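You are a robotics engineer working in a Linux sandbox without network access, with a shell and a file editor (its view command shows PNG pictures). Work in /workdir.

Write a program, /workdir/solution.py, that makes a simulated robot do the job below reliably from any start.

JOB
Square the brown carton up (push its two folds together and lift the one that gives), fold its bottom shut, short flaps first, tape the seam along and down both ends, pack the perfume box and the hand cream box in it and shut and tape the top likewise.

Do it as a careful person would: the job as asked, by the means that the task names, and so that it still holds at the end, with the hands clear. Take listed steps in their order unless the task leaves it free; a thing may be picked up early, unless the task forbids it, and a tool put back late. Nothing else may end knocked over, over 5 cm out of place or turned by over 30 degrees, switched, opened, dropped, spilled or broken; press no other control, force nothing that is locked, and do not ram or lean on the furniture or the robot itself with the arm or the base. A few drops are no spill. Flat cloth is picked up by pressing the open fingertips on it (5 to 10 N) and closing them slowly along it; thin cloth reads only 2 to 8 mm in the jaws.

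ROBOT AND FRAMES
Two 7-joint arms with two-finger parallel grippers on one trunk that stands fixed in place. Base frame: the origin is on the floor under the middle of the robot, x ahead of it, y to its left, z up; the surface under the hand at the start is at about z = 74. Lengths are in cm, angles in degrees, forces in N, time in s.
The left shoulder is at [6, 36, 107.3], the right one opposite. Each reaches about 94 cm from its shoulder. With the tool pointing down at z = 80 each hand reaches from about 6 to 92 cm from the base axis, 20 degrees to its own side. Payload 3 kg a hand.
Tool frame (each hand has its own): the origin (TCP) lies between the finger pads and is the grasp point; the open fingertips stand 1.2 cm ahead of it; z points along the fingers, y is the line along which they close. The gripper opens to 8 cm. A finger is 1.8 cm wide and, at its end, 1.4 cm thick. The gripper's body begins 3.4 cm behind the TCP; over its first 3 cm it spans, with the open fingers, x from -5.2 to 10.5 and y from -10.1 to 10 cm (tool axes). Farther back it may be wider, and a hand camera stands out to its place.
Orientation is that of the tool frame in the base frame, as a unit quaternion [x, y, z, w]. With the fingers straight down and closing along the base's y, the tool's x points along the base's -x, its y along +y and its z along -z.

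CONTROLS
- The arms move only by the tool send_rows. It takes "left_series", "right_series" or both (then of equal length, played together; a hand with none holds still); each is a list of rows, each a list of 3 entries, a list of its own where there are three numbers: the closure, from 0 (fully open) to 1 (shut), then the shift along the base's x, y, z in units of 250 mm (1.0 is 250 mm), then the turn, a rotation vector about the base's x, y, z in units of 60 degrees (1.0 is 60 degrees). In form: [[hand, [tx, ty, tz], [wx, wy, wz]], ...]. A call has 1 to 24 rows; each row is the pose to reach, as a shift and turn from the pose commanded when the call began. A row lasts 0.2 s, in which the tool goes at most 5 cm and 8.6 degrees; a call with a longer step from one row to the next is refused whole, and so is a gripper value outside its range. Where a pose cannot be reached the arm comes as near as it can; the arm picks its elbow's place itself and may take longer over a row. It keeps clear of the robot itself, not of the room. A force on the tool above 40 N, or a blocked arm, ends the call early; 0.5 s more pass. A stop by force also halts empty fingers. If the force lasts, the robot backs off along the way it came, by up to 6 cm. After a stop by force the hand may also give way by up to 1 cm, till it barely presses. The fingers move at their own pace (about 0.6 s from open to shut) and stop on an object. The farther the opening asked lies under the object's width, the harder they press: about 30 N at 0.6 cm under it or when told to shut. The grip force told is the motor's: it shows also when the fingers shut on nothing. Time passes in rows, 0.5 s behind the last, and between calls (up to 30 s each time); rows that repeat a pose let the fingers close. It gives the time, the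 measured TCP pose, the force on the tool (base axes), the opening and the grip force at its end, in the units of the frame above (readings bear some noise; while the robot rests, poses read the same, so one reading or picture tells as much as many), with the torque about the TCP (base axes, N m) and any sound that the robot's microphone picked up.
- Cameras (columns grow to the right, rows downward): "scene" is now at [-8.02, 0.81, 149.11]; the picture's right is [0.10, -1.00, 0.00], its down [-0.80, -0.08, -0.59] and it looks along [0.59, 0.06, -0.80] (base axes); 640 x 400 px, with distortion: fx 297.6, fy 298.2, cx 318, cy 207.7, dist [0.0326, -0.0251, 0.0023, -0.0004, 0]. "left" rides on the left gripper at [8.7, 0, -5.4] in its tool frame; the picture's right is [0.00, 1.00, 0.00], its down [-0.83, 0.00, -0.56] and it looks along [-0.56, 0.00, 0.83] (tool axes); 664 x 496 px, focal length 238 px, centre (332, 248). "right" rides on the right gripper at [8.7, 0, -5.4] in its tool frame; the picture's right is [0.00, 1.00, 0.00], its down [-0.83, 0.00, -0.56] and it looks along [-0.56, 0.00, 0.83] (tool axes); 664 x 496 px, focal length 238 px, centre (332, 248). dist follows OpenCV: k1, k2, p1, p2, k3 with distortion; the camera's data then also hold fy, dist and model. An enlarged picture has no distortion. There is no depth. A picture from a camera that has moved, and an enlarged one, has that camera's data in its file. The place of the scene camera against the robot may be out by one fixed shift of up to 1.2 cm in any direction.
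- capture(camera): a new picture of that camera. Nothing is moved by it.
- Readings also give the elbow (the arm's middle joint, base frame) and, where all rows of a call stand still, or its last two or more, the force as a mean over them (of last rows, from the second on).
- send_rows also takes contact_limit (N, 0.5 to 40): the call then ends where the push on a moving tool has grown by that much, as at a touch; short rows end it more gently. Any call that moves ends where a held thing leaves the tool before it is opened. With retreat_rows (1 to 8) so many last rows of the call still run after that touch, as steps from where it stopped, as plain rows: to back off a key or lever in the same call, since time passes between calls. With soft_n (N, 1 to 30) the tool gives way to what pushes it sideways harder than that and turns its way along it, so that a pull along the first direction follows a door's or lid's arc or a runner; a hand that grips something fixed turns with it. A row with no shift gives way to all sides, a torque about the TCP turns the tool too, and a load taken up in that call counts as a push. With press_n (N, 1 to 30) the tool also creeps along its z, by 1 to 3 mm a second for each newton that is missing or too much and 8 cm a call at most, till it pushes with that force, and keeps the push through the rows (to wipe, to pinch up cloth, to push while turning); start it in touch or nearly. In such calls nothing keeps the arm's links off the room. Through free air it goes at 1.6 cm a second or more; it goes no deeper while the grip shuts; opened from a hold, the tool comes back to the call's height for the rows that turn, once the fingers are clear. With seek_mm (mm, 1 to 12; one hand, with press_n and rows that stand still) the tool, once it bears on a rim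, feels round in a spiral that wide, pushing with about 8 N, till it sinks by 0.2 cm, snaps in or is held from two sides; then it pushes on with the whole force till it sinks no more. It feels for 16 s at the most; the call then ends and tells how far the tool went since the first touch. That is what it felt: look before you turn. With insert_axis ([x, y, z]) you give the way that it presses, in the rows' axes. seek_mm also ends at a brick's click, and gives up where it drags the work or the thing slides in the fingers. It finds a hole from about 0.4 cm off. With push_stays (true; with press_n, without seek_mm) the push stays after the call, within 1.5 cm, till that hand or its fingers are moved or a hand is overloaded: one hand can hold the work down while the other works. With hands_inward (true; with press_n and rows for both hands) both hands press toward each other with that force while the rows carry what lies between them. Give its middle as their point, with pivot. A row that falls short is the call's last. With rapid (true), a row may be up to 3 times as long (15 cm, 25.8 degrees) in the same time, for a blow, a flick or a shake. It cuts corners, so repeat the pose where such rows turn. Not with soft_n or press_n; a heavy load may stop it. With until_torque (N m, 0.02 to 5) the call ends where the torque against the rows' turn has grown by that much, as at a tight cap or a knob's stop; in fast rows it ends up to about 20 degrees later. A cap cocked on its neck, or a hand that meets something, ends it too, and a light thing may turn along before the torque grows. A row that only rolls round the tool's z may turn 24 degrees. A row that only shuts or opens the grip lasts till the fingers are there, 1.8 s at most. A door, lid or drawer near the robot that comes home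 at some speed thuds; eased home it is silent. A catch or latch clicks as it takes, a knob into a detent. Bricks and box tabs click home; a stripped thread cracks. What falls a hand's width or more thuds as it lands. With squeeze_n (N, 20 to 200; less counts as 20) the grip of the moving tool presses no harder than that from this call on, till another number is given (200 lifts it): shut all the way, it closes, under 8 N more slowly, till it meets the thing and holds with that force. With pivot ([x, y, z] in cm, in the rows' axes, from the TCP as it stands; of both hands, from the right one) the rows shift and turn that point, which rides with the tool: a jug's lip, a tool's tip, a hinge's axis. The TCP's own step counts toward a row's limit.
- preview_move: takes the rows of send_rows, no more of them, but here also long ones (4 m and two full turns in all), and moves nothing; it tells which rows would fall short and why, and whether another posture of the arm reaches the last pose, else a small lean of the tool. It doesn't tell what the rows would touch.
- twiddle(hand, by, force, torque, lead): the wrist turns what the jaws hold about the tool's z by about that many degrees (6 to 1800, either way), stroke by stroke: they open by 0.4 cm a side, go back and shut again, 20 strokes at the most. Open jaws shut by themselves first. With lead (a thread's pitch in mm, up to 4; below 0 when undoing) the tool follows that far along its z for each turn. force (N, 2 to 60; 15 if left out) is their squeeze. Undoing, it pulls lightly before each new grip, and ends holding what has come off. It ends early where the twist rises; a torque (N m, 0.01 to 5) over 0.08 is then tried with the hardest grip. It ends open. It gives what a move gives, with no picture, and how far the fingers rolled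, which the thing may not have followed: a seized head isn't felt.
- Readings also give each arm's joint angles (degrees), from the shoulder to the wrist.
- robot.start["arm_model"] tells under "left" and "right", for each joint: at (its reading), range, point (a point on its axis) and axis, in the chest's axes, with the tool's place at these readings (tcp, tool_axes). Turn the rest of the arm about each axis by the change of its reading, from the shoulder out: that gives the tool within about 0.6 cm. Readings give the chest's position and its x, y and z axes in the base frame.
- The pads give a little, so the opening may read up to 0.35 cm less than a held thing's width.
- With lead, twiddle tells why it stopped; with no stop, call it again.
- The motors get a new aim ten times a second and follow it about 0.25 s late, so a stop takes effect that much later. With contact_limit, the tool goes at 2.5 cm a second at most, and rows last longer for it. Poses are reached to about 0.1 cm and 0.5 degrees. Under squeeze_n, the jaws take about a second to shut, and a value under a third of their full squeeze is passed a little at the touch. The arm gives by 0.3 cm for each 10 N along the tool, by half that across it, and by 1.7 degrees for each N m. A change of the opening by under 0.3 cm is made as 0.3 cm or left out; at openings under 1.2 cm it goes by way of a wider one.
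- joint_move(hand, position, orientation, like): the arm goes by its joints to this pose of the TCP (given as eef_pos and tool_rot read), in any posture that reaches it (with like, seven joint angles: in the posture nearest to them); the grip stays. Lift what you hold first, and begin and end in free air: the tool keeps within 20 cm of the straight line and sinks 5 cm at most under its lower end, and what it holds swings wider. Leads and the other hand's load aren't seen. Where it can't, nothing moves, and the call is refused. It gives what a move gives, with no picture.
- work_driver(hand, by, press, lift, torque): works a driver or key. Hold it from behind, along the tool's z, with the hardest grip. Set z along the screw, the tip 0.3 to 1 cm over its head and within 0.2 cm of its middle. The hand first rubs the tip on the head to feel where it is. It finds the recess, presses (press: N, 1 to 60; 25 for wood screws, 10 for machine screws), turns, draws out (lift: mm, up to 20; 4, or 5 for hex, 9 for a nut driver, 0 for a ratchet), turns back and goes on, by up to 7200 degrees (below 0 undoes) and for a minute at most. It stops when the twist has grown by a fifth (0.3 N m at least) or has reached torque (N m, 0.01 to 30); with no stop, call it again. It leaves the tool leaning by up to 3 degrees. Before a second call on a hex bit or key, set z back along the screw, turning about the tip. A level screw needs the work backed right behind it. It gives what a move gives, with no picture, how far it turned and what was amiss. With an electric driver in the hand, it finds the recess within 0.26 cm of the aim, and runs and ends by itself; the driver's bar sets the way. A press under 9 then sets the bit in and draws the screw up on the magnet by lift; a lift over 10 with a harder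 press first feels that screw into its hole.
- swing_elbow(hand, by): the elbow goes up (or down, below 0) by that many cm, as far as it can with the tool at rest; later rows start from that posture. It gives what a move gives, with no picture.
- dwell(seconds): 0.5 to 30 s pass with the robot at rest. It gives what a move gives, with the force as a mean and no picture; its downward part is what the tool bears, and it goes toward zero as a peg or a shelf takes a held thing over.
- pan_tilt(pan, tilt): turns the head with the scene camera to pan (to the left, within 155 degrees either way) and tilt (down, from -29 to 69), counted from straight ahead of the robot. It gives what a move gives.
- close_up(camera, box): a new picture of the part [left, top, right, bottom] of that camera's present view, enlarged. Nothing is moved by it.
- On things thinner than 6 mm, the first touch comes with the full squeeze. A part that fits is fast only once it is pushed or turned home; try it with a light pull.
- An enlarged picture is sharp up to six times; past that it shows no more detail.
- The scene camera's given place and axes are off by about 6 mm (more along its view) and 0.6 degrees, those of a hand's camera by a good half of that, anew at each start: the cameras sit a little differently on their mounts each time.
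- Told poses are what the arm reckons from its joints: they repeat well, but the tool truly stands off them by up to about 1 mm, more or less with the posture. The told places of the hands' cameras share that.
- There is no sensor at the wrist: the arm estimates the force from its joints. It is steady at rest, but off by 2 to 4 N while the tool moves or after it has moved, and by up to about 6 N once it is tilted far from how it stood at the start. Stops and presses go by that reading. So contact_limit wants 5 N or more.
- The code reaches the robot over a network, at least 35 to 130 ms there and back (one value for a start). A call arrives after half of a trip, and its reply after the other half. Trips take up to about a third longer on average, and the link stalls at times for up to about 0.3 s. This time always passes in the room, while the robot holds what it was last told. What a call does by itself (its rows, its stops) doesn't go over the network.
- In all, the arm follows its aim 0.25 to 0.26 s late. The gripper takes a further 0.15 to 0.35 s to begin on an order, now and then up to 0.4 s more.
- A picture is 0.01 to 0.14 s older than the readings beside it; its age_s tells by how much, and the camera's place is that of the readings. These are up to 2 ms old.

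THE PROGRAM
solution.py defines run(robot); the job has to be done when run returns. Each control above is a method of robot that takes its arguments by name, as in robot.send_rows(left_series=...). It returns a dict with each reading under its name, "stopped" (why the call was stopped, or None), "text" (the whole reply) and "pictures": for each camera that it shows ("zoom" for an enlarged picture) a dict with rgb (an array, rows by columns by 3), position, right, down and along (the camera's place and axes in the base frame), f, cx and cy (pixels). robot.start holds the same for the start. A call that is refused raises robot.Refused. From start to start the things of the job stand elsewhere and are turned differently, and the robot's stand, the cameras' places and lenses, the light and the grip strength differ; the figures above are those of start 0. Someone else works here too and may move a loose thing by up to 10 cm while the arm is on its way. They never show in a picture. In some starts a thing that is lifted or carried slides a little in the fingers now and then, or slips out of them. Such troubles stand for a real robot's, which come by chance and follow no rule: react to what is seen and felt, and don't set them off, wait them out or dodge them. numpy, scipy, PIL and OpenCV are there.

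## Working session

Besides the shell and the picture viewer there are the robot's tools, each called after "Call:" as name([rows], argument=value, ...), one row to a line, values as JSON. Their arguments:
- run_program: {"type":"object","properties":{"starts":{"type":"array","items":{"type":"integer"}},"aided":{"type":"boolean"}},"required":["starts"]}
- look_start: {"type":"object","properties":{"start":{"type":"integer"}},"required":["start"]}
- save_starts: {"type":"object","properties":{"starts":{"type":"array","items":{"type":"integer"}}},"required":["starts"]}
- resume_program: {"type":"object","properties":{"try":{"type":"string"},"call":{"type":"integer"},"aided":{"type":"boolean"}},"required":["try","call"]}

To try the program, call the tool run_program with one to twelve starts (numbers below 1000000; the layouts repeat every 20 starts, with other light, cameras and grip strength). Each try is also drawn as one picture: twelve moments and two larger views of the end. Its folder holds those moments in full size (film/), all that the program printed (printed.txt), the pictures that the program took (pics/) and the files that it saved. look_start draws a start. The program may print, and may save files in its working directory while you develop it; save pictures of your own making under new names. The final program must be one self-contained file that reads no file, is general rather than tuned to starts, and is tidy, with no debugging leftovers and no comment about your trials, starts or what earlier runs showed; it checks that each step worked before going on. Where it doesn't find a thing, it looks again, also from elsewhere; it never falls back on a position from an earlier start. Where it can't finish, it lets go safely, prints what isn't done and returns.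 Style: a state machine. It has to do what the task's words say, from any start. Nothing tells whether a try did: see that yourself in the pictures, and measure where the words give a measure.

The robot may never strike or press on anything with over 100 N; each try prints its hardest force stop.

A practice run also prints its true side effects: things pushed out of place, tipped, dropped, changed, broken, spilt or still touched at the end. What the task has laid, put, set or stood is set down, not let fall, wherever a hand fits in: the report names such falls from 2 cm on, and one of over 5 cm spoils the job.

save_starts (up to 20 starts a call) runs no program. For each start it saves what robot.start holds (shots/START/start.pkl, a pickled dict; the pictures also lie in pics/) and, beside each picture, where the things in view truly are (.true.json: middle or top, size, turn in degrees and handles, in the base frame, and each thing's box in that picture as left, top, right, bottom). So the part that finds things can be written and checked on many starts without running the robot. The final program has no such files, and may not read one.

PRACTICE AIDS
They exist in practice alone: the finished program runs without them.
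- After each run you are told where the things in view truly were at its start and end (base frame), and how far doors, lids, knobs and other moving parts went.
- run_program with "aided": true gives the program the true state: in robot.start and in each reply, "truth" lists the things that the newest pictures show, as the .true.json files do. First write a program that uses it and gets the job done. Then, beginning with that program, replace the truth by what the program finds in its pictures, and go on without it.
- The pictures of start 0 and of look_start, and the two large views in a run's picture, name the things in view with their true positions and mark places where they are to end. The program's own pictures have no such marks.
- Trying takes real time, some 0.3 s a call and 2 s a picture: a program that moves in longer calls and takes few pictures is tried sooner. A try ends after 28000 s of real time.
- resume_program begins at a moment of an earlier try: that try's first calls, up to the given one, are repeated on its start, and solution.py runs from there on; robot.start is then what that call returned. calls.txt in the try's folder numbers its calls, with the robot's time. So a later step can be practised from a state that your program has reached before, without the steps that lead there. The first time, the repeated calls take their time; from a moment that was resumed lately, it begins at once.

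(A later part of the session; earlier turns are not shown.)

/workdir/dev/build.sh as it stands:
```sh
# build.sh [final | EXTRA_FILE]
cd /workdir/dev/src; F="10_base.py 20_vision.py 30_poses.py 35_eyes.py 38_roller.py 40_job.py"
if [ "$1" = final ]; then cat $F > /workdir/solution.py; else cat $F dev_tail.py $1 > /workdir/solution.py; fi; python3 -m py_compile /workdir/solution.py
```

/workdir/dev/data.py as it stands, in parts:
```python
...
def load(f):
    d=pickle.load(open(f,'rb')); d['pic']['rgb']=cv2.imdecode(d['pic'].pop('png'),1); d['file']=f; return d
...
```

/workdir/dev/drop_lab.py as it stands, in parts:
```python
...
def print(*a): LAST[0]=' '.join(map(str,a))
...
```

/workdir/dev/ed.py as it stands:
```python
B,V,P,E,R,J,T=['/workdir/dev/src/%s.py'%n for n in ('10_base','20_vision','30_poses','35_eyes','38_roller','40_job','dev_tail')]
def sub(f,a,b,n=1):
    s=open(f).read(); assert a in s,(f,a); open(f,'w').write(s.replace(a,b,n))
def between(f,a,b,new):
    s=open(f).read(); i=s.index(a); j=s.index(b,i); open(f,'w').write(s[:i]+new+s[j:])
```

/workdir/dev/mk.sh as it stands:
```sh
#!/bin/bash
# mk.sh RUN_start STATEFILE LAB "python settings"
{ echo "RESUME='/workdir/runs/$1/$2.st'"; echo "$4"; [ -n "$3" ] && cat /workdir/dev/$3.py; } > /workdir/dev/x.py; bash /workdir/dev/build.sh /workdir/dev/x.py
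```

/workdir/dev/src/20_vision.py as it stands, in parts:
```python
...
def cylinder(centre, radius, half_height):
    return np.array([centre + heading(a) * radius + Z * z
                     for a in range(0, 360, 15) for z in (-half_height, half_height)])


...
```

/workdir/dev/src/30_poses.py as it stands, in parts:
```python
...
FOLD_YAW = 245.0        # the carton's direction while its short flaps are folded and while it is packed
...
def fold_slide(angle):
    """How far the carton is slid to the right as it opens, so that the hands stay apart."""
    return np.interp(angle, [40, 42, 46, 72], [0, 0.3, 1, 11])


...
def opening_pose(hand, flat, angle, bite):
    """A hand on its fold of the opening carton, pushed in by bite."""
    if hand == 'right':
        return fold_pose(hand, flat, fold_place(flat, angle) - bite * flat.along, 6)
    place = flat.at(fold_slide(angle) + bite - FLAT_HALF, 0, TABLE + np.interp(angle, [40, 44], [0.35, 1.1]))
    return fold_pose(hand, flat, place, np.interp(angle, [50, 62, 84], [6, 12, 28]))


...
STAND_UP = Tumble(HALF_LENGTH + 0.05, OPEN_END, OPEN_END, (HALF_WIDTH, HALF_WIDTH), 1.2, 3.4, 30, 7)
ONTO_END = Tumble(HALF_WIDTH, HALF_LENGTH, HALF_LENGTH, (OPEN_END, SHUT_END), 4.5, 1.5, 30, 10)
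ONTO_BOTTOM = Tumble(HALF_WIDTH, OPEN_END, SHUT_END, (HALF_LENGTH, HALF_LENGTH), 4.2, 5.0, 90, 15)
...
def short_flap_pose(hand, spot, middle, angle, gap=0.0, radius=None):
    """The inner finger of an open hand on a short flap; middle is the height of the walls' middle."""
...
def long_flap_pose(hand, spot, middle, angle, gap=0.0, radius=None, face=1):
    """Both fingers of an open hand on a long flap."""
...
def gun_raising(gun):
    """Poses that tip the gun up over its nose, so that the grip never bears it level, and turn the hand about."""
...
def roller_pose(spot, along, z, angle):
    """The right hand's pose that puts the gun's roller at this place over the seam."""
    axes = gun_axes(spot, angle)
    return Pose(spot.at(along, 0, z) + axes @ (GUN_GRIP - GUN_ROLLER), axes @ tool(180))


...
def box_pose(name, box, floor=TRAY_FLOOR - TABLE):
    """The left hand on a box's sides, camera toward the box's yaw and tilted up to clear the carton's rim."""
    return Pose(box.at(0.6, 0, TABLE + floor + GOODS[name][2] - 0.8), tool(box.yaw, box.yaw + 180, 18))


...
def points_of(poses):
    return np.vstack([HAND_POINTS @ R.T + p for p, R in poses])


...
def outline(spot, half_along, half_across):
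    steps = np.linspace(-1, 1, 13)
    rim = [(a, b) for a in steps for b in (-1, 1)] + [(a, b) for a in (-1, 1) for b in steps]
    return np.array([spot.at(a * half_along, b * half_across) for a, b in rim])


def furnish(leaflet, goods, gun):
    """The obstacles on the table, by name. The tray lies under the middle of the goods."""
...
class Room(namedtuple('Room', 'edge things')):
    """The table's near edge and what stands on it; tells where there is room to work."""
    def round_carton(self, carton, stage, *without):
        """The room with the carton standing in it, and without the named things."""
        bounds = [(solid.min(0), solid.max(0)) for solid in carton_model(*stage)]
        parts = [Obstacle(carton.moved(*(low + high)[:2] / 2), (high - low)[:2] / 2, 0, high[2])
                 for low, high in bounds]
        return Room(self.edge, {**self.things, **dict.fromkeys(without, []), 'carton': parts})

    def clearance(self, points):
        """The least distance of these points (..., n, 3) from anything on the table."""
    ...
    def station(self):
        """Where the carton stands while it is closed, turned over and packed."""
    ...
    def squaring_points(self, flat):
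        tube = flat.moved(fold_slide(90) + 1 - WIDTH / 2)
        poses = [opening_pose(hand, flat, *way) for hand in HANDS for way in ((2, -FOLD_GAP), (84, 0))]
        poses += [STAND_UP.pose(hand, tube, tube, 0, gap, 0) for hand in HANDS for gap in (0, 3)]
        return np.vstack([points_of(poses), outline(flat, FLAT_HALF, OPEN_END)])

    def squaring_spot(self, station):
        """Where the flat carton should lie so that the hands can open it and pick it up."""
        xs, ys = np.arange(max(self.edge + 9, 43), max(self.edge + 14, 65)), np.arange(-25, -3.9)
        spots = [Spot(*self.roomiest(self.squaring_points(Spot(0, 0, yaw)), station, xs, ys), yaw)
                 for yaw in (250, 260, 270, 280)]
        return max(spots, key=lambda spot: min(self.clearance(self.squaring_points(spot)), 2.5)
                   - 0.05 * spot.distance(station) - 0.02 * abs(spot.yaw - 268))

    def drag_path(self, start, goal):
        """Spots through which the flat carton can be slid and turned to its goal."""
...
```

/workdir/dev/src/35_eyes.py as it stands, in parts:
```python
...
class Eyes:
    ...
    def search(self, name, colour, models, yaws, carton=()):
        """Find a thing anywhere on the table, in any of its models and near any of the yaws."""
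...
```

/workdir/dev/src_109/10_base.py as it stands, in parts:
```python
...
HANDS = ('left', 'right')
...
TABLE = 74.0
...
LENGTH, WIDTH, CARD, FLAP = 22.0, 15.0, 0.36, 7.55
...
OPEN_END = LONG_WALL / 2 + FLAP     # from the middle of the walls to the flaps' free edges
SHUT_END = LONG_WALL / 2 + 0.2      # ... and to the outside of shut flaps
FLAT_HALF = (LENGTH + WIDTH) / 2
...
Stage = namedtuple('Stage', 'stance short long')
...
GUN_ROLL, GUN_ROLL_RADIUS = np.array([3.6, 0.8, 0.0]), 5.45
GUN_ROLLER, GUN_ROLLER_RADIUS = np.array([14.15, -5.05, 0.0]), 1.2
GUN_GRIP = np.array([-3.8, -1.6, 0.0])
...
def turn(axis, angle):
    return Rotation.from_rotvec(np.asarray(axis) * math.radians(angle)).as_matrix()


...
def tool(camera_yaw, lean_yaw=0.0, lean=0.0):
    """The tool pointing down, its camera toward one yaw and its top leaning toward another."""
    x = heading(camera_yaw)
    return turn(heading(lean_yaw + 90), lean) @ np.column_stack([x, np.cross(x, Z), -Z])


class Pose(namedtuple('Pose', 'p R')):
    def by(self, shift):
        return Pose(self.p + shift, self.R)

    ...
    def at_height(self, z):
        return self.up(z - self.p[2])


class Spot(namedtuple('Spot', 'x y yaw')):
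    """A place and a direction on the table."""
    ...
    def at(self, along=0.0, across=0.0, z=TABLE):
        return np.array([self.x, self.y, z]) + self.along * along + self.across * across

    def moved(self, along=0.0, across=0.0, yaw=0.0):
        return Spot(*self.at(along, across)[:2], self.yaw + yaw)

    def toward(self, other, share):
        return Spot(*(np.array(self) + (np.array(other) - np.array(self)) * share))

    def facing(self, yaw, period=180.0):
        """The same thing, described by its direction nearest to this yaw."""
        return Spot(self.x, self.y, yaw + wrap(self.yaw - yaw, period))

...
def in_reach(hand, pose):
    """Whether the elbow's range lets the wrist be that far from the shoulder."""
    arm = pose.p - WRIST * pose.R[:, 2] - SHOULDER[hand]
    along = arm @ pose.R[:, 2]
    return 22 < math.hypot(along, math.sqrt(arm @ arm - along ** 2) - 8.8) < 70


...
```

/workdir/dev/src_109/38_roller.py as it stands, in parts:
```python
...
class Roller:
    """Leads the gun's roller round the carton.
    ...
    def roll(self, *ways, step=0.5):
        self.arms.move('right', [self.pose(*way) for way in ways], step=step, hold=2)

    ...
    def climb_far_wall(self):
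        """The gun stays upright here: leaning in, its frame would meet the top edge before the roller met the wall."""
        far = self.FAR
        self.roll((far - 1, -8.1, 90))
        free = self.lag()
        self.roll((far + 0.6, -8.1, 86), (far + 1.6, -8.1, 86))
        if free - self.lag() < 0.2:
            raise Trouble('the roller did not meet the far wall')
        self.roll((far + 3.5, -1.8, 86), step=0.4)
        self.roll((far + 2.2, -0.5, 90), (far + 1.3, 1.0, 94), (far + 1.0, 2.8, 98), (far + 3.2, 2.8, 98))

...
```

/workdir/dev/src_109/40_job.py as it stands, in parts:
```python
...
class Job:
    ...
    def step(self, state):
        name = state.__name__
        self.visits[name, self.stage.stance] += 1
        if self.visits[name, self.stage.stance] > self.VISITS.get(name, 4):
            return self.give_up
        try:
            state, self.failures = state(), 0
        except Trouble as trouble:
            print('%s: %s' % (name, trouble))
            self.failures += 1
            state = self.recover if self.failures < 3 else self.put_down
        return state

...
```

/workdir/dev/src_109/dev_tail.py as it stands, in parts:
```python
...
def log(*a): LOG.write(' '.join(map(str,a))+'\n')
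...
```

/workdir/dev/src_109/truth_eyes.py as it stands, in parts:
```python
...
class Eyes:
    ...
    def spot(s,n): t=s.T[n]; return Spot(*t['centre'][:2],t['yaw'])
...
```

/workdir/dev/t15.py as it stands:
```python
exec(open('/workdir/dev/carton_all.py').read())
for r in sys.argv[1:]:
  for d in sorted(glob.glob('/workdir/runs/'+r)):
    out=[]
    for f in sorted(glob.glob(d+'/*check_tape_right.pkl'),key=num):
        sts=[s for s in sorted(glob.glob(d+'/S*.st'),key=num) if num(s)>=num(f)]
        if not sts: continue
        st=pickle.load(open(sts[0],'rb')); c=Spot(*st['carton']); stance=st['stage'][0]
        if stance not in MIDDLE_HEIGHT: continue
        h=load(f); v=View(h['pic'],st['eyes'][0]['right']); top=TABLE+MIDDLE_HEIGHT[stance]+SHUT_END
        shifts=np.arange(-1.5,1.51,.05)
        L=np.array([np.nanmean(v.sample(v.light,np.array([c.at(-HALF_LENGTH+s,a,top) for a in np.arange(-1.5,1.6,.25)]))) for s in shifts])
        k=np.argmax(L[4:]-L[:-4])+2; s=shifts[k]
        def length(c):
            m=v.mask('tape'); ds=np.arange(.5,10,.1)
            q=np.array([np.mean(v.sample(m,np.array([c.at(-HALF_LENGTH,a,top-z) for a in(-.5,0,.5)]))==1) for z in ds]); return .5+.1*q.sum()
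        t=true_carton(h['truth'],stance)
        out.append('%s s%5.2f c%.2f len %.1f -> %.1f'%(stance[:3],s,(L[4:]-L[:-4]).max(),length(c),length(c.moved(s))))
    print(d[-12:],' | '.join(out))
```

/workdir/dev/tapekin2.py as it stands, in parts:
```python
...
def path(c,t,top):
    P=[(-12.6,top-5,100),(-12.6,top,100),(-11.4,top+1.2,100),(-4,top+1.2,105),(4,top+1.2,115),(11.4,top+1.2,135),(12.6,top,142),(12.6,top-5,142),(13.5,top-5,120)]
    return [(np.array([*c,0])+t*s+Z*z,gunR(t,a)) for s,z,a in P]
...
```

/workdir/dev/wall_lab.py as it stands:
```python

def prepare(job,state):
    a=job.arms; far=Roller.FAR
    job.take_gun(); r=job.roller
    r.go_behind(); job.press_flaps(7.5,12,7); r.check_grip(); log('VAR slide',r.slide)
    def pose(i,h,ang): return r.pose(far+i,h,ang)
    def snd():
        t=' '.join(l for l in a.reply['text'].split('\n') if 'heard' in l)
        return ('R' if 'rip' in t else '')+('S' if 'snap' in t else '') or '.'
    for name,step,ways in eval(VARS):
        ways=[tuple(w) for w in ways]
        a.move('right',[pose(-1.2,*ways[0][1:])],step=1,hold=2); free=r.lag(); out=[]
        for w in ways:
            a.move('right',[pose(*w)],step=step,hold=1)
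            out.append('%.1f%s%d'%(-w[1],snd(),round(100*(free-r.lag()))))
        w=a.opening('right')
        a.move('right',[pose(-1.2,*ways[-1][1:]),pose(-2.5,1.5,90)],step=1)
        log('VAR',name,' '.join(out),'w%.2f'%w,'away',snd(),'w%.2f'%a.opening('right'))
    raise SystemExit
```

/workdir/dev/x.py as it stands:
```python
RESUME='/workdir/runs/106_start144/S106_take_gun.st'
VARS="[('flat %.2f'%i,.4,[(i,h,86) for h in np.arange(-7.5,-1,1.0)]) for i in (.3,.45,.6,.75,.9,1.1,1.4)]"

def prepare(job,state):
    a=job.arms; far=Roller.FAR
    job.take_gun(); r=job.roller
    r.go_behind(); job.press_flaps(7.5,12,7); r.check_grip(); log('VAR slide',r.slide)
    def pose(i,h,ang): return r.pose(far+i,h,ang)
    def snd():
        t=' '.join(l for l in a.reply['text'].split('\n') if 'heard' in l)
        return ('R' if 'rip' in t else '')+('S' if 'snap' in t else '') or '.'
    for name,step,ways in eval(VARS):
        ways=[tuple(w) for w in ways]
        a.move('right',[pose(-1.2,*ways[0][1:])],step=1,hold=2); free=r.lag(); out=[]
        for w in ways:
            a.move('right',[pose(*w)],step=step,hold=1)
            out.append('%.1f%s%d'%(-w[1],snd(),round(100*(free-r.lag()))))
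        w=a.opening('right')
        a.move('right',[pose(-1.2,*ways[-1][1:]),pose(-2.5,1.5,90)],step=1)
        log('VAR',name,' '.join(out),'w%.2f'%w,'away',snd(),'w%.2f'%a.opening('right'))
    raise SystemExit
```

Call:
resume_program(try="106_start144", call=106, aided=true)

```text
start 144: the program ran to its end; ended at 356 s after 79 calls; force stops 0; side effects: parcel back bottom is still touched; parcel front bottom is still touched; parcel gun is still touched; picture: runs/110_start144/film.png
truly, at the start (base frame, cm): brown carton middle [58.4, -10.5, 74.2], turned 43.0 degrees; perfume box middle [55.7, 18.7, 76.4], turned -45.0 degrees; brown carton inside top [61.3, -13.6, 81.8], turned 43.0 degrees; hand cream box middle [63.8, 27.5, 76.2], turned -40.0 degrees; wooden tray middle [59.8, 23.1, 74.6], turned 47.0 degrees; brown carton left bottom flap middle [61.4, -18.9, 74.8], turned to 0.0 degrees (shut 90.0, open 0.0); brown carton left wall middle [55.8, -12.9, 74.8], turned to 2.0 degrees (shut 90.0, open 0.0); brown carton front bottom flap middle [64.3, -16.8, 74.2], turned to 0.0 degrees (shut 90.0, open 0.0); brown carton back top flap middle [63.5, 6.0, 75.1], turned to 0.0 degrees (shut 90.0, open 0.0); brown carton right top flap middle [66.4, 8.1, 74.4], turned to -0.0 degrees (shut 90.0, open 0.0); brown carton left top flap middle [50.2, -6.8, 74.8], turned to 0.0 degrees (shut 90.0, open 0.0); brown carton front top flap middle [52.5, -4.2, 74.2], turned to 0.0 degrees (shut 90.0, open 0.0); red tape gun middle [60.7, -45.3, 76.9], turned -4.0 degrees; brown carton back bottom flap middle [75.3, -6.7, 75.1], turned to 0.0 degrees (shut 90.0, open 0.0); brown carton back wall middle [69.4, -0.3, 75.1], turned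 to 178.0 degrees (shut 90.0, open 0.0)
truly, at the end (base frame, cm): brown carton middle [52.3, -6.3, 86.4], turned -155.0 degrees; perfume box middle [55.7, 18.7, 76.4], turned -45.0 degrees; brown carton inside top [55.5, -13.2, 90.6], turned -155.0 degrees; hand cream box middle [63.8, 27.5, 76.2], turned -40.0 degrees; brown carton right bottom flap middle [48.9, -16.3, 90.5], turned to 94.8 degrees (shut 90.0, open 0.0); red tape gun middle [74.0, -4.4, 107.4], turned 14.0 degrees; brown carton right wall middle [45.5, -18.0, 86.4], turned to 90.2 degrees (shut 90.0, open 0.0); brown carton front bottom flap middle [53.9, -9.7, 91.2], turned to 90.5 degrees (shut 90.0, open 0.0); brown carton back bottom flap middle [57.3, -16.7, 91.2], turned to 90.5 degrees (shut 90.0, open 0.0); brown carton back wall middle [58.9, -20.2, 86.4], turned to 89.8 degrees (shut 90.0, open 0.0); brown carton right top flap middle [45.5, -18.0, 78.2], turned to -0.0 degrees (shut 90.0, open 0.0); brown carton left bottom flap middle [62.3, -10.1, 90.7], turned to 92.4 degrees (shut 90.0, open 0.0); brown carton front top flap middle [52.3, -6.3, 77.8], turned to 0.0 degrees (shut 90.0, open 0.0); brown carton left wall middle [65.7, -8.5, 86.4], turned to 90.2 degrees (shut 90.0, open 0.0); brown carton left top flap middle [65.7, -8.5, 78.2], turned to 0.3 degrees (shut 90.0, open 0.0); carton leaflet middle [100.9, -18.5, 87.3], turned -99.0 degrees
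truly, parts that move: brown carton left bottom flap turns from 90 (shut) to 0 (open) degrees: 0 at the start, 0 to 154.3 on the way, 92.4 at the end; brown carton left wall turns from 90 (shut) to 0 (open) degrees: 2 at the start, 2 to 135 on the way, 90.2 at the end; brown carton front bottom flap turns from 90 (shut) to 0 (open) degrees: 0 at the start, 0 to 90.6 on the way, 90.5 at the end; brown carton back top flap turns from 90 (shut) to 0 (open) degrees: 0 at the start, 0 to 1.5 on the way, 1.4 at the end; brown carton right top flap turns from 90 (shut) to 0 (open) degrees: -0 at the start, -0.1 to -0 on the way, -0 at the end; brown carton left top flap turns from 90 (shut) to 0 (open) degrees: 0 at the start, 0 to 0.4 on the way, 0.3 at the end; brown carton front top flap turns from 90 (shut) to 0 (open) degrees: 0 at the start, -0.1 to 0.8 on the way, 0 at the end; brown carton back bottom flap turns from 90 (shut) to 0 (open) degrees: 0 at the start, 0 to 90.5 on the way, 90.5 at the end
```

```bash
cd /workdir && grep VAR runs/110_start144/log.txt
```

```text
VAR slide 0.5263311628947946
VAR flat 0.30 7.5.7 6.5.5 5.5.8 4.5.9 3.5.8 2.5.8 1.5.11 w2.21 away . w2.21
VAR flat 0.45 7.5.2 6.5.6 5.5.4 4.5.4 3.5.7 2.5.3 1.5.1 w2.21 away . w2.21
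VAR flat 0.60 7.5.17 6.5.17 5.5.19 4.5.15 3.5.18 2.5.17 1.5.16 w2.21 away . w2.21
VAR flat 0.75 7.5.39 6.5.39 5.5.35 4.5.37 3.5.36 2.5.40 1.5.39 w2.21 away . w2.21
VAR flat 0.90 7.5.44 6.5.42 5.5.42 4.5.41 3.5.44 2.5R40 1.5.41 w2.21 away . w2.21
VAR flat 1.10 7.5.63 6.5.59 5.5.62 4.5R61 3.5R59 2.5.59 1.5R61 w2.21 away . w2.21
VAR flat 1.40 7.5.75 6.5.71 5.5.72 4.5R69 3.5R67 2.5.68 1.5R65 w2.22 away . w2.21
```

```bash
cd /workdir && sed -i 's/pose(-2.5,1.5,90)\],step=1)/pose(-2.5,3.5,90)],step=1)/' dev/wall_lab.py && bash dev/mk.sh 109_start12 S88_take_gun wall_lab "VARS=\"[('now',.4,[(1.6,-8.1,86),(2.4,-5.4,86),(3.0,-3.4,86),(3.5,-1.8,86)]),('steep fast',1.2,[(.9,-7,86),(3.6,-3.4,86),(4,-1.8,86)]),('now fast',1.5,[(1.6,-8.1,86),(3.0,-3.4,86),(3.5,-1.8,86)]),('steep',.4,[(.9,-7,86),(3.6,-3.4,86),(4,-1.8,86)]),('flat',.4,[(1.2,-7,86),(1.4,-3.4,86),(1.5,-1.8,86)]),('a76 steep',.8,[(.9,-7,76),(3.6,-3.4,76),(4,-1.8,76)]),('now',.4,[(1.6,-8.1,86),(3.0,-3.4,86),(3.5,-1.8,86)])]\""
```

```text
(no output)
```

Call:
resume_program(try="109_start12", call=88, aided=true)

```text
start 12: the program ran to its end; ended at 312 s after 52 calls; force stops 0; side effects: parcel back bottom is still touched; parcel front bottom is still touched; parcel gun is still touched; picture: runs/111_start12/film.png
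truly, at the start (base frame, cm): brown carton middle [63.9, -15.5, 74.2], turned -69.0 degrees; perfume box middle [58.6, 21.3, 76.4], turned 164.0 degrees; brown carton inside top [59.9, -17.0, 81.8], turned -69.0 degrees; hand cream box middle [55.8, 9.6, 76.2], turned 169.0 degrees; wooden tray middle [57.2, 15.5, 74.6], turned -103.0 degrees; brown carton front bottom flap middle [55.8, -18.5, 74.2], turned to 0.0 degrees (shut 90.0, open 0.0); brown carton left bottom flap middle [54.9, -15.1, 74.8], turned to 0.0 degrees (shut 90.0, open 0.0); brown carton back bottom flap middle [61.1, -32.6, 75.1], turned to 0.0 degrees (shut 90.0, open 0.0); brown carton left wall middle [62.6, -12.2, 74.8], turned to 2.0 degrees (shut 90.0, open 0.0); brown carton back wall middle [69.2, -29.5, 75.1], turned to 178.0 degrees (shut 90.0, open 0.0); brown carton left top flap middle [70.4, -9.3, 74.8], turned to 0.0 degrees (shut 90.0, open 0.0); brown carton front top flap middle [72.0, -12.5, 74.2], turned to 0.0 degrees (shut 90.0, open 0.0); brown carton back top flap middle [77.2, -26.5, 75.1], turned to 0.0 degrees (shut 90.0, open 0.0); red tape gun middle [58.6, -55.5, 76.9], turned 8.0 degrees
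truly, at the end (base frame, cm): brown carton middle [51.9, -8.4, 86.4], turned -155.0 degrees; perfume box middle [58.6, 21.3, 76.4], turned 164.0 degrees; hand cream box middle [55.8, 9.6, 76.2], turned 169.0 degrees; brown carton right bottom flap middle [48.4, -18.6, 90.6], turned to 93.8 degrees (shut 90.0, open 0.0); brown carton right wall middle [45.0, -20.2, 86.4], turned to 89.1 degrees (shut 90.0, open 0.0); red tape gun middle [73.3, -6.5, 107.0], turned -118.0 degrees; brown carton front bottom flap middle [53.5, -11.9, 91.2], turned to 90.5 degrees (shut 90.0, open 0.0); brown carton back bottom flap middle [56.6, -19.0, 91.2], turned to 90.5 degrees (shut 90.0, open 0.0); brown carton back wall middle [58.3, -22.4, 86.4], turned to 90.9 degrees (shut 90.0, open 0.0); brown carton right top flap middle [45.0, -20.2, 78.2], turned to 0.0 degrees (shut 90.0, open 0.0); brown carton left bottom flap middle [61.7, -12.2, 90.6], turned to 93.5 degrees (shut 90.0, open 0.0); brown carton front top flap middle [51.9, -8.4, 77.8], turned to -0.0 degrees (shut 90.0, open 0.0); brown carton left wall middle [65.2, -10.6, 86.4], turned to 89.1 degrees (shut 90.0, open 0.0); brown carton left top flap middle [65.2, -10.6, 78.2], turned to 0.2 degrees (shut 90.0, open 0.0); wooden tray middle [57.2, 15.5, 74.6], turned -103.0 degrees; carton leaflet middle [101.0, -21.9, 87.3], turned -75.0 degrees
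truly, parts that move: brown carton front bottom flap turns from 90 (shut) to 0 (open) degrees: 0 at the start, 0 to 90.5 on the way, 90.5 at the end; brown carton left bottom flap turns from 90 (shut) to 0 (open) degrees: 0 at the start, 0 to 156 on the way, 93.5 at the end; brown carton back bottom flap turns from 90 (shut) to 0 (open) degrees: 0 at the start, 0 to 90.5 on the way, 90.5 at the end; brown carton left wall turns from 90 (shut) to 0 (open) degrees: 2 at the start, 2 to 132.6 on the way, 89.1 at the end; brown carton back wall turns from 90 (shut) to 0 (open) degrees: 178 at the start, 47.4 to 178 on the way, 90.9 at the end; brown carton left top flap turns from 90 (shut) to 0 (open) degrees: 0 at the start, 0 to 0.2 on the way, 0.2 at the end; brown carton front top flap turns from 90 (shut) to 0 (open) degrees: 0 at the start, -0.1 to 1.2 on the way, -0 at the end; brown carton back top flap turns from 90 (shut) to 0 (open) degrees: 0 at the start, -0.1 to 2 on the way, 1.8 at the end
```

```bash
cd /workdir && grep VAR runs/111_start12/log.txt
```

```text
VAR slide 0.0
VAR now 8.1.29 5.4.36 3.4R33 1.8.36 w2.50 away . w2.21
VAR steep fast 7.0.37 3.4R50 1.8R49 w2.55 away . w2.21
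VAR now fast 8.1.39 3.4R46 1.8R49 w2.47 away . w2.21
VAR steep 7.0.43 3.4.54 1.8R55 w2.52 away . w2.21
VAR flat 7.0.48 3.4.43 1.8.47 w2.26 away . w2.21
VAR a76 steep 7.0.41 3.4.51 1.8R52 w2.57 away . w2.21
VAR now 8.1.45 3.4.45 1.8.42 w2.47 away . w2.21
```

```bash
cd /workdir && cat > /tmp/e.py <<'EOF'
exec(open('/workdir/dev/ed.py').read())
sub(R,"""        self.roll((far + 0.6, -8.1, 86), (far + 1.6, -8.1, 86))""","""        self.roll((far + 0.6, -8.1, 86), (far + 1.4, -8.1, 86))""")
sub(R,"""        self.roll((far + 3.5, -1.8, 86), step=0.4)""","""        self.roll((far + 1.5, -7.0, 86), (far + 3.8, -1.8, 86), step=1.5)""")
EOF
python3 /tmp/e.py; bash dev/mk.sh 109_start12 S88_take_gun "" "UNTIL=['turn_onto_end','take_gun']"
```

```text
(no output)
```

Call:
resume_program(try="109_start12", call=88, aided=true)

```text
start 12: the program ran to its end; ended at 338 s after 64 calls; force stops 0; side effects: none; picture: runs/112_start12/film.png
truly, at the start (base frame, cm): brown carton middle [63.9, -15.5, 74.2], turned -69.0 degrees; perfume box middle [58.6, 21.3, 76.4], turned 164.0 degrees; brown carton inside top [59.9, -17.0, 81.8], turned -69.0 degrees; hand cream box middle [55.8, 9.6, 76.2], turned 169.0 degrees; wooden tray middle [57.2, 15.5, 74.6], turned -103.0 degrees; brown carton front bottom flap middle [55.8, -18.5, 74.2], turned to 0.0 degrees (shut 90.0, open 0.0); brown carton left bottom flap middle [54.9, -15.1, 74.8], turned to 0.0 degrees (shut 90.0, open 0.0); brown carton back bottom flap middle [61.1, -32.6, 75.1], turned to 0.0 degrees (shut 90.0, open 0.0); brown carton left wall middle [62.6, -12.2, 74.8], turned to 2.0 degrees (shut 90.0, open 0.0); brown carton back wall middle [69.2, -29.5, 75.1], turned to 178.0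 degrees (shut 90.0, open 0.0); brown carton left top flap middle [70.4, -9.3, 74.8], turned to 0.0 degrees (shut 90.0, open 0.0); brown carton front top flap middle [72.0, -12.5, 74.2], turned to 0.0 degrees (shut 90.0, open 0.0); brown carton back top flap middle [77.2, -26.5, 75.1], turned to 0.0 degrees (shut 90.0, open 0.0); red tape gun middle [58.6, -55.5, 76.9], turned 8.0 degrees
truly, at the end (base frame, cm): brown carton middle [51.9, -8.4, 86.4], turned -155.0 degrees; perfume box middle [58.6, 21.3, 76.4], turned 164.0 degrees; brown carton inside top [55.2, -15.3, 90.6], turned -155.0 degrees; hand cream box middle [55.8, 9.6, 76.2], turned 169.0 degrees; brown carton right bottom flap middle [48.5, -18.5, 90.6], turned to 93.8 degrees (shut 90.0, open 0.0); brown carton back bottom flap middle [56.7, -18.9, 91.2], turned to 90.5 degrees (shut 90.0, open 0.0); brown carton right wall middle [45.0, -20.2, 86.4], turned to 89.1 degrees (shut 90.0, open 0.0); brown carton back wall middle [58.3, -22.3, 86.4], turned to 90.9 degrees (shut 90.0, open 0.0); brown carton front bottom flap middle [53.5, -11.8, 91.2], turned to 90.5 degrees (shut 90.0, open 0.0); red tape gun middle [59.7, -55.9, 76.9], turned 9.0 degrees; wooden tray middle [57.2, 15.5, 74.6], turned -103.0 degrees; brown carton right top flap middle [45.0, -20.1, 78.2], turned to 0.0 degrees (shut 90.0, open 0.0); brown carton left bottom flap middle [61.7, -12.1, 90.6], turned to 93.5 degrees (shut 90.0, open 0.0); brown carton back top flap middle [58.3, -22.2, 77.8], turned to 1.0 degrees (shut 90.0, open 0.0)
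truly, parts that move: brown carton front bottom flap turns from 90 (shut) to 0 (open) degrees: 0 at the start, 0 to 90.5 on the way, 90.5 at the end; brown carton left bottom flap turns from 90 (shut) to 0 (open) degrees: 0 at the start, 0 to 93.5 on the way, 93.5 at the end; brown carton back bottom flap turns from 90 (shut) to 0 (open) degrees: 0 at the start, 0 to 90.5 on the way, 90.5 at the end; brown carton left wall turns from 90 (shut) to 0 (open) degrees: 2 at the start, 2 to 89.2 on the way, 89.1 at the end; brown carton back wall turns from 90 (shut) to 0 (open) degrees: 178 at the start, 90.8 to 178 on the way, 90.9 at the end; brown carton left top flap turns from 90 (shut) to 0 (open) degrees: 0 at the start, 0 to 0 on the way, 0 at the end; brown carton front top flap turns from 90 (shut) to 0 (open) degrees: 0 at the start, -0.4 to 1 on the way, 0.5 at the end; brown carton back top flap turns from 90 (shut) to 0 (open) degrees: 0 at the start, 0 to 2.2 on the way, 1 at the end
```

```bash
cd /workdir && bash dev/mk.sh 100_start134 S100_take_gun "" "UNTIL=['turn_onto_end','take_gun']"
```

```text
(no output)
```

Call:
resume_program(try="100_start134", call=100, aided=true)

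```text
start 134: the program ran to its end; ended at 346 s after 62 calls; force stops 0; side effects: none; picture: runs/113_start134/film.png
truly, at the start (base frame, cm): brown carton middle [52.1, -13.4, 74.2], turned -84.0 degrees; perfume box middle [64.6, 18.6, 76.4], turned 124.0 degrees; brown carton inside top [48.0, -13.9, 81.8], turned -84.0 degrees; hand cream box middle [55.0, 11.4, 76.2], turned 129.0 degrees; wooden tray middle [59.8, 15.0, 74.6], turned -143.0 degrees; red tape gun middle [52.8, -47.2, 76.9], turned 16.0 degrees; brown carton back top flap middle [62.4, -27.4, 75.1], turned to 0.0 degrees (shut 90.0, open 0.0); brown carton back wall middle [53.8, -28.3, 75.1], turned to 178.0 degrees (shut 90.0, open 0.0); brown carton back bottom flap middle [45.3, -29.3, 75.1], turned to 0.0 degrees (shut 90.0, open 0.0); brown carton front top flap middle [60.7, -12.5, 74.2], turned to 0.0 degrees (shut 90.0, open 0.0); carton leaflet middle [90.8, -23.7, 87.3], turned -85.0 degrees; brown carton left wall middle [51.7, -10.0, 74.8], turned to 2.0 degrees (shut 90.0, open 0.0); brown carton left top flap middle [59.9, -9.0, 74.8], turned to 0.0 degrees (shut 90.0, open 0.0); brown carton front bottom flap middle [43.6, -14.4, 74.2], turned to 0.0 degrees (shut 90.0, open 0.0); brown carton left bottom flap middle [43.6, -10.9, 74.8], turned to 0.0 degrees (shut 90.0, open 0.0)
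truly, at the end (base frame, cm): brown carton middle [52.2, -7.7, 86.4], turned -153.0 degrees; perfume box middle [64.6, 18.6, 76.4], turned 124.0 degrees; brown carton inside top [55.7, -14.5, 90.6], turned -153.0 degrees; hand cream box middle [55.0, 11.4, 76.2], turned 129.0 degrees; brown carton right bottom flap middle [48.9, -18.2, 90.5], turned to 94.3 degrees (shut 90.0, open 0.0); brown carton right wall middle [45.5, -19.8, 86.4], turned to 87.6 degrees (shut 90.0, open 0.0); brown carton back bottom flap middle [56.9, -18.2, 91.2], turned to 90.4 degrees (shut 90.0, open 0.0); red tape gun middle [53.5, -47.0, 76.9], turned 16.0 degrees; brown carton back wall middle [58.7, -21.6, 86.4], turned to 92.4 degrees (shut 90.0, open 0.0); brown carton front bottom flap middle [53.9, -11.1, 91.2], turned to 90.4 degrees (shut 90.0, open 0.0); brown carton right top flap middle [45.5, -19.8, 78.2], turned to -0.0 degrees (shut 90.0, open 0.0); wooden tray middle [59.8, 15.0, 74.6], turned -143.0 degrees; brown carton back top flap middle [58.7, -21.6, 77.8], turned to 0.7 degrees (shut 90.0, open 0.0); brown carton left bottom flap middle [61.9, -11.1, 90.6], turned to 92.8 degrees (shut 90.0, open 0.0)
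truly, parts that move: brown carton back top flap turns from 90 (shut) to 0 (open) degrees: 0 at the start, 0 to 1.9 on the way, 0.7 at the end; brown carton back wall turns from 90 (shut) to 0 (open) degrees: 178 at the start, 92.4 to 178 on the way, 92.4 at the end; brown carton back bottom flap turns from 90 (shut) to 0 (open) degrees: 0 at the start, 0 to 90.4 on the way, 90.4 at the end; brown carton front top flap turns from 90 (shut) to 0 (open) degrees: 0 at the start, -0.6 to 0.7 on the way, 0.7 at the end; brown carton left wall turns from 90 (shut) to 0 (open) degrees: 2 at the start, 2 to 87.6 on the way, 87.6 at the end; brown carton left top flap turns from 90 (shut) to 0 (open) degrees: 0 at the start, 0 to 0 on the way, 0 at the end; brown carton front bottom flap turns from 90 (shut) to 0 (open) degrees: 0 at the start, 0 to 90.4 on the way, 90.4 at the end; brown carton left bottom flap turns from 90 (shut) to 0 (open) degrees: 0 at the start, 0 to 92.8 on the way, 92.8 at the end
```

```bash
cd /workdir && python3 dev/t15.py '11[23]*'; grep -hE "roll \[(-8.8 -1.8|-11.2 -8.1|-5.0)" runs/11[23]*/log.txt | cut -c10-100
```

```text
/112_start12 bot s 1.30 c0.37 len 5.3 -> 6.8
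113_start134 bot s-0.45 c0.19 len 6.3 -> 5.7
[-11.2 -8.1 86.0] lag -0.35 dz 0.07 F[5.2 5.4 -5.1] w2.26 g19 slide 0.00 0 (0.0s)
[-8.8 -1.8 86.0] lag -0.40 dz 0.05 F[5.9 4.0 -7.2] w2.55 g20 slide 0.00 1 (0.0s)
[-5.0 1.1 98.0] lag -0.06 dz 0.16 F[3.9 3.9 0.6] w2.21 g20 slide 0.31 2 (0.0s)
[-11.2 -8.1 86.0] lag -0.51 dz 0.09 F[2.5 1.9 -1.6] w2.25 g20 slide 0.00 0 (0.0s)
[-8.8 -1.8 86.0] lag -0.60 dz 0.02 F[3.2 2.6 -1.8] w2.52 g20 slide 0.00 1 (0.0s)
[-5.0 1.1 98.0] lag -0.15 dz 0.12 F[-1.0 0.2 5.0] w2.21 g21 slide 0.36 2 (0.0s)
```

```bash
cd /workdir && cat > /tmp/e.py <<'EOF'
exec(open('/workdir/dev/ed.py').read())
sub(R,"""        \"\"\"The gun stays upright here: leaning in, its frame would meet the top edge before the roller met the wall.\"\"\"
""","""        \"\"\"The gun stays upright, or its frame would meet the top edge. Prying the jaws briskly adds to the push.\"\"\"
""")
sub(J,"""        except Trouble as trouble:
            print('%s: %s' % (name, trouble))""","""        except (Trouble, self.arms.robot.Refused) as trouble:
            print('%s: %s' % (name, trouble))""")
EOF
python3 /tmp/e.py; cat > dev/lay2.py <<'EOF'
import glob,re,numpy as np,pickle
F=lambda s:np.array([float(x) for x in s.split()])
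L={}
for f in sorted(glob.glob('/workdir/runs/09[2-9]*/log.txt')+glob.glob('/workdir/runs/1*/log.txt')+glob.glob('/workdir/runs/08*/log.txt')):
    s=[l for l in open(f) if l.startswith('    survey')]
    if not s or 'None' in s[0]: continue
    n=int(re.search(r'start(\d+)',f)[1])%20
    L[n]=(float(re.search(r'edge (\S+)',s[0])[1]),[F(x) for x in re.findall(r'\[([-\d. ]+)\]',s[0])][:5])
pickle.dump(L,open('/workdir/dev/lay.pk','wb'))
for n in sorted(L):
    e,(lf,p,h,g,c)=L[n]; t=(p+h)/2
    print('%2d edge %4.1f leaf %4.1f %5.1f %4.0f | tray %4.1f %4.1f %4.0f | gun %4.1f %5.1f %4.0f | flat %4.1f %5.1f %4.0f'%(n,e,lf[0]-e,lf[1],lf[2],t[0]-e,t[1],np.degrees(np.arctan2(*(p-h)[1::-1])),g[0]-e,g[1],(g[2]+180)%360-180,c[0]-e,c[1],c[2]%360))
EOF
python3 dev/lay2.py
```

```text
 0 edge 30.9 leaf 52.7 -24.2    8 | tray 21.1 22.2   98 | gun 22.4 -55.2   18 | flat 18.7 -21.8  298
 1 edge 49.0 leaf 54.6 -18.0    8 | tray 25.0 22.4  -52 | gun 23.1 -50.1  -14 | flat 23.8 -17.4  290
 2 edge 40.7 leaf 52.6  -8.5   -7 | tray 32.0 14.8  -36 | gun 21.5 -55.2   17 | flat 24.3 -23.3  281
 3 edge 23.2 leaf 54.3 -16.2   -0 | tray 28.7 23.9  118 | gun 24.0 -46.7    0 | flat 21.2 -15.7  271
 4 edge 40.1 leaf 52.2 -17.2   -8 | tray 19.2 23.5 -133 | gun 20.2 -45.0   -4 | flat 23.6  -5.3   43
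 5 edge 30.8 leaf 51.2 -20.8   20 | tray 22.9 18.2  165 | gun 19.5 -50.2  -18 | flat 27.4 -16.7  306
 6 edge 29.1 leaf 53.4 -26.5    6 | tray 19.7 23.7   26 | gun 21.9 -51.5   -3 | flat 15.2 -16.4  254
 7 edge 40.4 leaf 51.6 -11.2   -0 | tray 20.5 29.6 -142 | gun 22.1 -42.1    0 | flat 23.7  -6.1  273
 8 edge 30.2 leaf 52.8 -15.8   -0 | tray 27.6 28.4  -68 | gun 19.5 -47.0    0 | flat 18.8  -9.9  242
 9 edge 35.4 leaf 52.6  -7.0   -2 | tray 16.9 21.3   -3 | gun 18.9 -50.9  -11 | flat 22.4 -11.1  336
10 edge 40.2 leaf 50.7 -19.2   10 | tray 19.6 18.5  142 | gun 19.0 -46.3  -12 | flat 18.8 -18.7  284
11 edge 39.4 leaf 54.5 -18.2   -8 | tray 20.9 21.1   47 | gun 21.1 -48.5  -22 | flat 27.2 -16.5  290
12 edge 40.3 leaf 51.4 -21.2   15 | tray 16.4 15.3   76 | gun 18.6 -56.1    9 | flat 26.2 -22.9  292
13 edge 30.0 leaf 52.5 -23.2   -0 | tray 25.4 15.4 -152 | gun 22.7 -52.2    1 | flat 20.2 -21.6  270
14 edge 29.7 leaf 52.3 -24.8    3 | tray 30.1 14.9   36 | gun 23.2 -47.3   16 | flat 23.4 -21.0  276
15 edge 23.8 leaf 54.4 -21.2   -8 | tray 35.3 24.2    1 | gun 21.1 -42.5  -10 | flat 32.9  -0.3    2
16 edge 35.5 leaf 52.8 -16.2   -2 | tray 16.3 21.8  110 | gun 20.7 -50.9   -7 | flat 22.9 -18.3  317
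17 edge 30.0 leaf 52.2 -16.5   -4 | tray 29.7 26.7 -137 | gun 19.8 -48.9   -5 | flat 26.8 -12.2  288
18 edge 24.0 leaf 54.5 -28.2   -0 | tray 33.5 22.7  147 | gun 22.1 -54.8  -17 | flat 18.0 -24.1  254
19 edge 30.2 leaf 53.0 -27.2  -18 | tray 27.3 22.1  137 | gun 20.7 -52.7  -12 | flat 24.9 -21.9  290
```

```bash
cd /workdir && cat dev/tape_room.py | cut -c1-240; python3 - <<'EOF'
import json,glob
for n in (3,15,18,5,19):
    for f in sorted(glob.glob('/workdir/shots/%d/pics/*scene*.true.json'%n))[:1]:
        T=json.load(open(f)); T=T if isinstance(T,list) else T.get('things',T)
        for t in T:
            if 'leaflet' in t['name']: print(n,{k:v for k,v in t.items() if k!='box'})
EOF
```

```text
import sys,pickle; sys.path.insert(0,'/workdir/dev')
for f in ('10_base','20_vision','30_poses'): exec(open('/workdir/dev/src/%s.py'%f).read())
from kin import Arm
A=Arm(pickle.load(open('/workdir/shots/3/start.pkl','rb')),'right')
NEAR=HALF_LENGTH+1.2; FAR=-NEAR
def gunpts(pose):
    R=pose.R@tool(180).T; P=np.vstack([cylinder(GUN_ROLL,5.45,2.6),cylinder(GUN_ROLLER,1.2,2.6)]); return (P-GUN_GRIP)@R.T+pose.p
def shoulder(pose,j1=-29):
    e=pose.p+pose.R[:,0]*np.linspace(6,11.5,6)[:,None]-SHOULDER['right']; a=heading(j1+90); t=np.clip(e@a,-8,8)
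    return np.linalg.norm(e-t[:,None]*a,axis=1).min()
def leaf(P,foot=75.9): 
    P=P[P[:,2]<102]; return ((foot+.51*(P[:,2]-74)-P[:,0])*.891).min() if len(P) else 99
top=TABLE+OPEN_END+SHUT_END
print('calib: touched',shoulder(roller_pose(Spot(53,-12.8,205),NEAR+1.5,top-1.7,158).by(.69*roller_pose(Spot(53,-12.8,205),0,0,158).R[:,0])),'free',shoulder(roller_pose(Spot(53.1,-12.8,205),NEAR+1.5,top-1.7,158)),'hard',shoulder(roller_pose
for x,yaw in[(53,205),(55,205),(55,208),(56,205),(56,208),(57,205),(57,202),(60,197.4),(60,201)]:
  for y in(-15,-10):
    c=Spot(x,y,yaw); side=lambda al,k,z=85:roller_pose(c,FAR-al,z,100).by(k*c.across)
    way=[side(-1.5,15),side(0,12.5),side(1.6,10.5),side(2,0),side(2,0,75.2),roller_pose(c,FAR+1,top+2.8,98)]
    q=[-29,37,11,101,57,106,33]; out=[]
    for p in way:
        q,e,m=A.ik(p.p,p.R,q,it=60); out.append('%d%s'%(q[3],'!' if e>.2 else '')+('' if in_reach('right',p) else '*'))
    p=roller_pose(c,NEAR+1.5,top-1.7,158)
    print(x,y,yaw,'shoulder %.1f'%shoulder(p),'leaflet gun',np.round([leaf(gunpts(w)) for w in way[2:5]],1),'hand %.1f'%min(leaf(points_of([w])) for w in way),'J4',out)
3 {'name': 'carton leaflet', 'centre': [85.5, -16.0, 87.3], 'size': [42.0, 19.3, 26.5], 'yaw': -90.0, 'tilt': 0, 'foot_top_z': [74.0, 100.5]}
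15 {'name': 'carton leaflet', 'centre': [85.7, -20.1, 87.3], 'size': [42.0, 19.3, 26.5], 'yaw': -97.0, 'tilt': 0, 'foot_top_z': [74.0, 100.5]}
18 {'name': 'carton leaflet', 'centre': [85.5, -28.8, 87.3], 'size': [42.0, 19.3, 26.5], 'yaw': -88.0, 'tilt': 0, 'foot_top_z': [74.0, 100.5]}
```

```bash
cd /workdir && cat > dev/synth.py <<'EOF'
import sys,pickle,random; sys.path.insert(0,'/workdir/dev')
for f in ('10_base','20_vision','30_poses','35_eyes','38_roller'): exec(open('/workdir/dev/src/%s.py'%f).read())
from multiprocessing import Pool
NEAR=Roller.NEAR; FAR=-NEAR
def gunpts(pose):
    R=pose.R@tool(180).T; P=np.vstack([cylinder(GUN_ROLL,5.45,2.6),cylinder(GUN_ROLLER,1.2,2.6)]); return (P-GUN_GRIP)@R.T+pose.p
def leaf(P,lf):
    q=(P-lf.at())@turn(Z,lf.yaw); d=np.maximum.reduce([(.51*q[:,2]-q[:,0])*.891,q[:,2]-26.5,np.abs(q[:,1])-21]); return d.min()
def make(seed):
    r=random.Random(seed); edge=r.choice([24.5,30,30,35,40,40,45,50])+r.uniform(-1,1)
    while True:
        ly=r.uniform(-20,20); c=Spot(edge+61+r.uniform(-.7,.7),r.uniform(-29,-7),ly); lf=c.moved(-9.3)
        tray=Spot(edge+r.uniform(16,36),r.uniform(14.5,30),r.uniform(0,360))
        gun=Spot(edge+r.uniform(18.5,24),r.uniform(-56,-42),r.uniform(-22,18))
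        flat=Spot(edge+r.uniform(15,33),r.uniform(-24,0),r.choice([r.uniform(240,340)]*4+[r.uniform(0,360)]))
        goods={'perfume box':tray.moved(6,0,88),'hand cream box':tray.moved(-6,0,93)}
        room=Room(edge,furnish(lf,goods,gun)); o=outline(flat,FLAT_HALF,OPEN_END); t=outline(tray,13.5,8.5)
        if room.clearance(o)>2 and o[:,0].min()>edge+1 and t[:,0].min()>edge+1 and t[:,1].max()<42 and Room(edge,{'l':room.things['leaflet']}).clearance(t)>2: return room,lf,flat,gun,tray
def check(seed):
    room,lf,flat,gun,tray=make(seed); st=room.station(); goal=room.squaring_spot(st); out={}
    rest=Room(room.edge,{k:v for k,v in room.things.items() if k!='leaflet'})
    def cl(P): P=np.asarray(P); return min(rest.clearance(P),leaf(P,lf))
    out['square']=cl(room.squaring_points(goal))
    f=flat.facing(goal.yaw,360); path=room.drag_path(f,goal)
    out['drag']=min(cl(outline(a.toward(b,s),FLAT_HALF,OPEN_END)) for a,b in zip(path,path[1:]) for s in (.5,1))
    tube=goal.moved(fold_slide(90)+1-WIDTH/2); g=st._replace(yaw=np.interp(st.x,[53,62],[FOLD_YAW,262]))
    out['stand']=cl(points_of([STAND_UP.pose(h,tube,g,s,gap,l) for h in HANDS for s,gap,l in[(0,2.5,0),(.25,0,1.2),(.5,0,1.2),(.75,0,1.2),(1,2,.1)]]))
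    ts=st._replace(yaw=np.interp(st.x,[56,65],[205,189]))
    out['end']=cl(points_of([ONTO_END.pose(h,ts.moved(yaw=90),st._replace(yaw=273),s,gap,l) for h in HANDS for s,gap,l in[(0,2.5,0),(.25,0,1.2),(.5,0,1.2),(.75,0,1.2),(1,2,.1)]]))
    out['bottom']=cl(points_of([ONTO_BOTTOM.pose(h,st._replace(yaw=273),st._replace(yaw=285),s,gap,l) for h in HANDS for s,gap,l in[(0,2.5,0),(.25,0,1.2),(.5,0,1.2),(.75,0,1.2),(1,2,.1)]]))
    out['short']=cl(points_of([short_flap_pose(h,st,TABLE+SHUT_END,a) for h in HANDS for a in (0,80,160)]))
    out['long']=cl(points_of([long_flap_pose(h,c,TABLE+SHUT_END,a) for h in HANDS for a in (-50,0,90) for c in (st,ts)]+[long_flap_pose(h,st,TABLE+SHUT_END,a,0,5.5,-1) for h in HANDS for a in (-50,-95)]))
    side=lambda al,k,z=85:roller_pose(ts,FAR-al,z,100).by(k*ts.across)
    way=[side(-1.5,15),side(0,12.5),side(1.6,10.5),side(2.2,0),roller_pose(ts,FAR-1.3,75.6,90)]
    nog=Room(room.edge,{k:v for k,v in rest.things.items() if k!='gun'})
    P=np.vstack([gunpts(w) for w in way]+[points_of(way)]); out['tape']=min(leaf(P,lf),nog.clearance(P))
    P=np.vstack([gunpts(w) for w in gun_raising(gun)]); out['raise']=min(leaf(P,lf),room.round_carton(ts,Stage('bottom up',92,50),'gun','leaflet').clearance(np.vstack([P,points_of(gun_raising(gun))])))
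    out['reach']=10 if all(in_reach(h,opening_pose(h,goal,a,0)) for h in HANDS for a in (2,84)) and all(in_reach('right',w) for w in way+gun_raising(gun)) else -1
    out['reach2']=10 if all(in_reach('left',box_pose(n,o[0].spot.facing(75)).at_height(z)) for n,o in room.things.items() if 'box' in n for z in (77.5,99,101)) else -1
    return seed,room.edge,out
if __name__=='__main__':
    R=Pool(4).map(check,range(int(sys.argv[1])))
    for k in R[0][2]:
        v=np.array([r[2][k] for r in R]); w=np.argsort(v)[:5]
        print('%-7s <0: %4.1f%%  <-1.5: %4.1f%%  <-3: %4.1f%% worst'%(k,100*(v<0).mean(),100*(v<-1.5).mean(),100*(v<-3).mean()),' '.join('#%d e%.0f %.1f'%(R[i][0],R[i][1],v[i]) for i in w))
    pickle.dump(R,open('/workdir/dev/synth.pk','wb'))
EOF
nproc; time python3 dev/synth.py 300
```

```text
2
square  <0:  0.0%  <-1.5:  0.0%  <-3:  0.0% worst #282 e25 0.2 #126 e25 0.7 #246 e25 0.9 #165 e24 1.1 #10 e24 1.1
drag    <0:  1.0%  <-1.5:  0.3%  <-3:  0.0% worst #55 e31 -2.0 #42 e29 -0.5 #100 e30 -0.3 #91 e30 0.0 #154 e36 0.0
stand   <0:  1.3%  <-1.5:  0.0%  <-3:  0.0% worst #179 e34 -1.1 #180 e29 -1.0 #181 e29 -0.7 #87 e30 -0.5 #226 e49 0.1
end     <0:  0.0%  <-1.5:  0.0%  <-3:  0.0% worst #129 e39 2.4 #179 e34 2.5 #181 e29 2.5 #180 e29 2.5 #87 e30 2.5
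bottom  <0:  0.0%  <-1.5:  0.0%  <-3:  0.0% worst #139 e25 0.1 #252 e25 0.6 #200 e25 0.9 #283 e24 0.9 #255 e24 1.0
short   <0:  0.0%  <-1.5:  0.0%  <-3:  0.0% worst #100 e30 2.5 #196 e25 2.5 #195 e44 2.5 #204 e46 2.5 #42 e29 2.6
long    <0:  0.0%  <-1.5:  0.0%  <-3:  0.0% worst #252 e25 0.3 #139 e25 0.5 #200 e25 0.5 #255 e24 1.1 #283 e24 1.5
tape    <0:  8.3%  <-1.5:  3.7%  <-3:  0.7% worst #287 e24 -3.6 #165 e24 -3.1 #252 e25 -2.5 #139 e25 -2.3 #200 e25 -2.3
raise   <0:  0.0%  <-1.5:  0.0%  <-3:  0.0% worst #55 e31 6.9 #181 e29 7.2 #46 e30 7.5 #146 e29 7.7 #284 e25 7.9
reach   <0: 11.3%  <-1.5:  0.0%  <-3:  0.0% worst #293 e50 -1.0 #291 e50 -1.0 #40 e50 -1.0 #50 e51 -1.0 #55 e31 -1.0
reach2  <0:  9.0%  <-1.5:  0.0%  <-3:  0.0% worst #291 e50 -1.0 #41 e45 -1.0 #235 e40 -1.0 #238 e39 -1.0 #251 e50 -1.0
real	1m16.101s
user	2m20.120s
sys	0m8.128s
```

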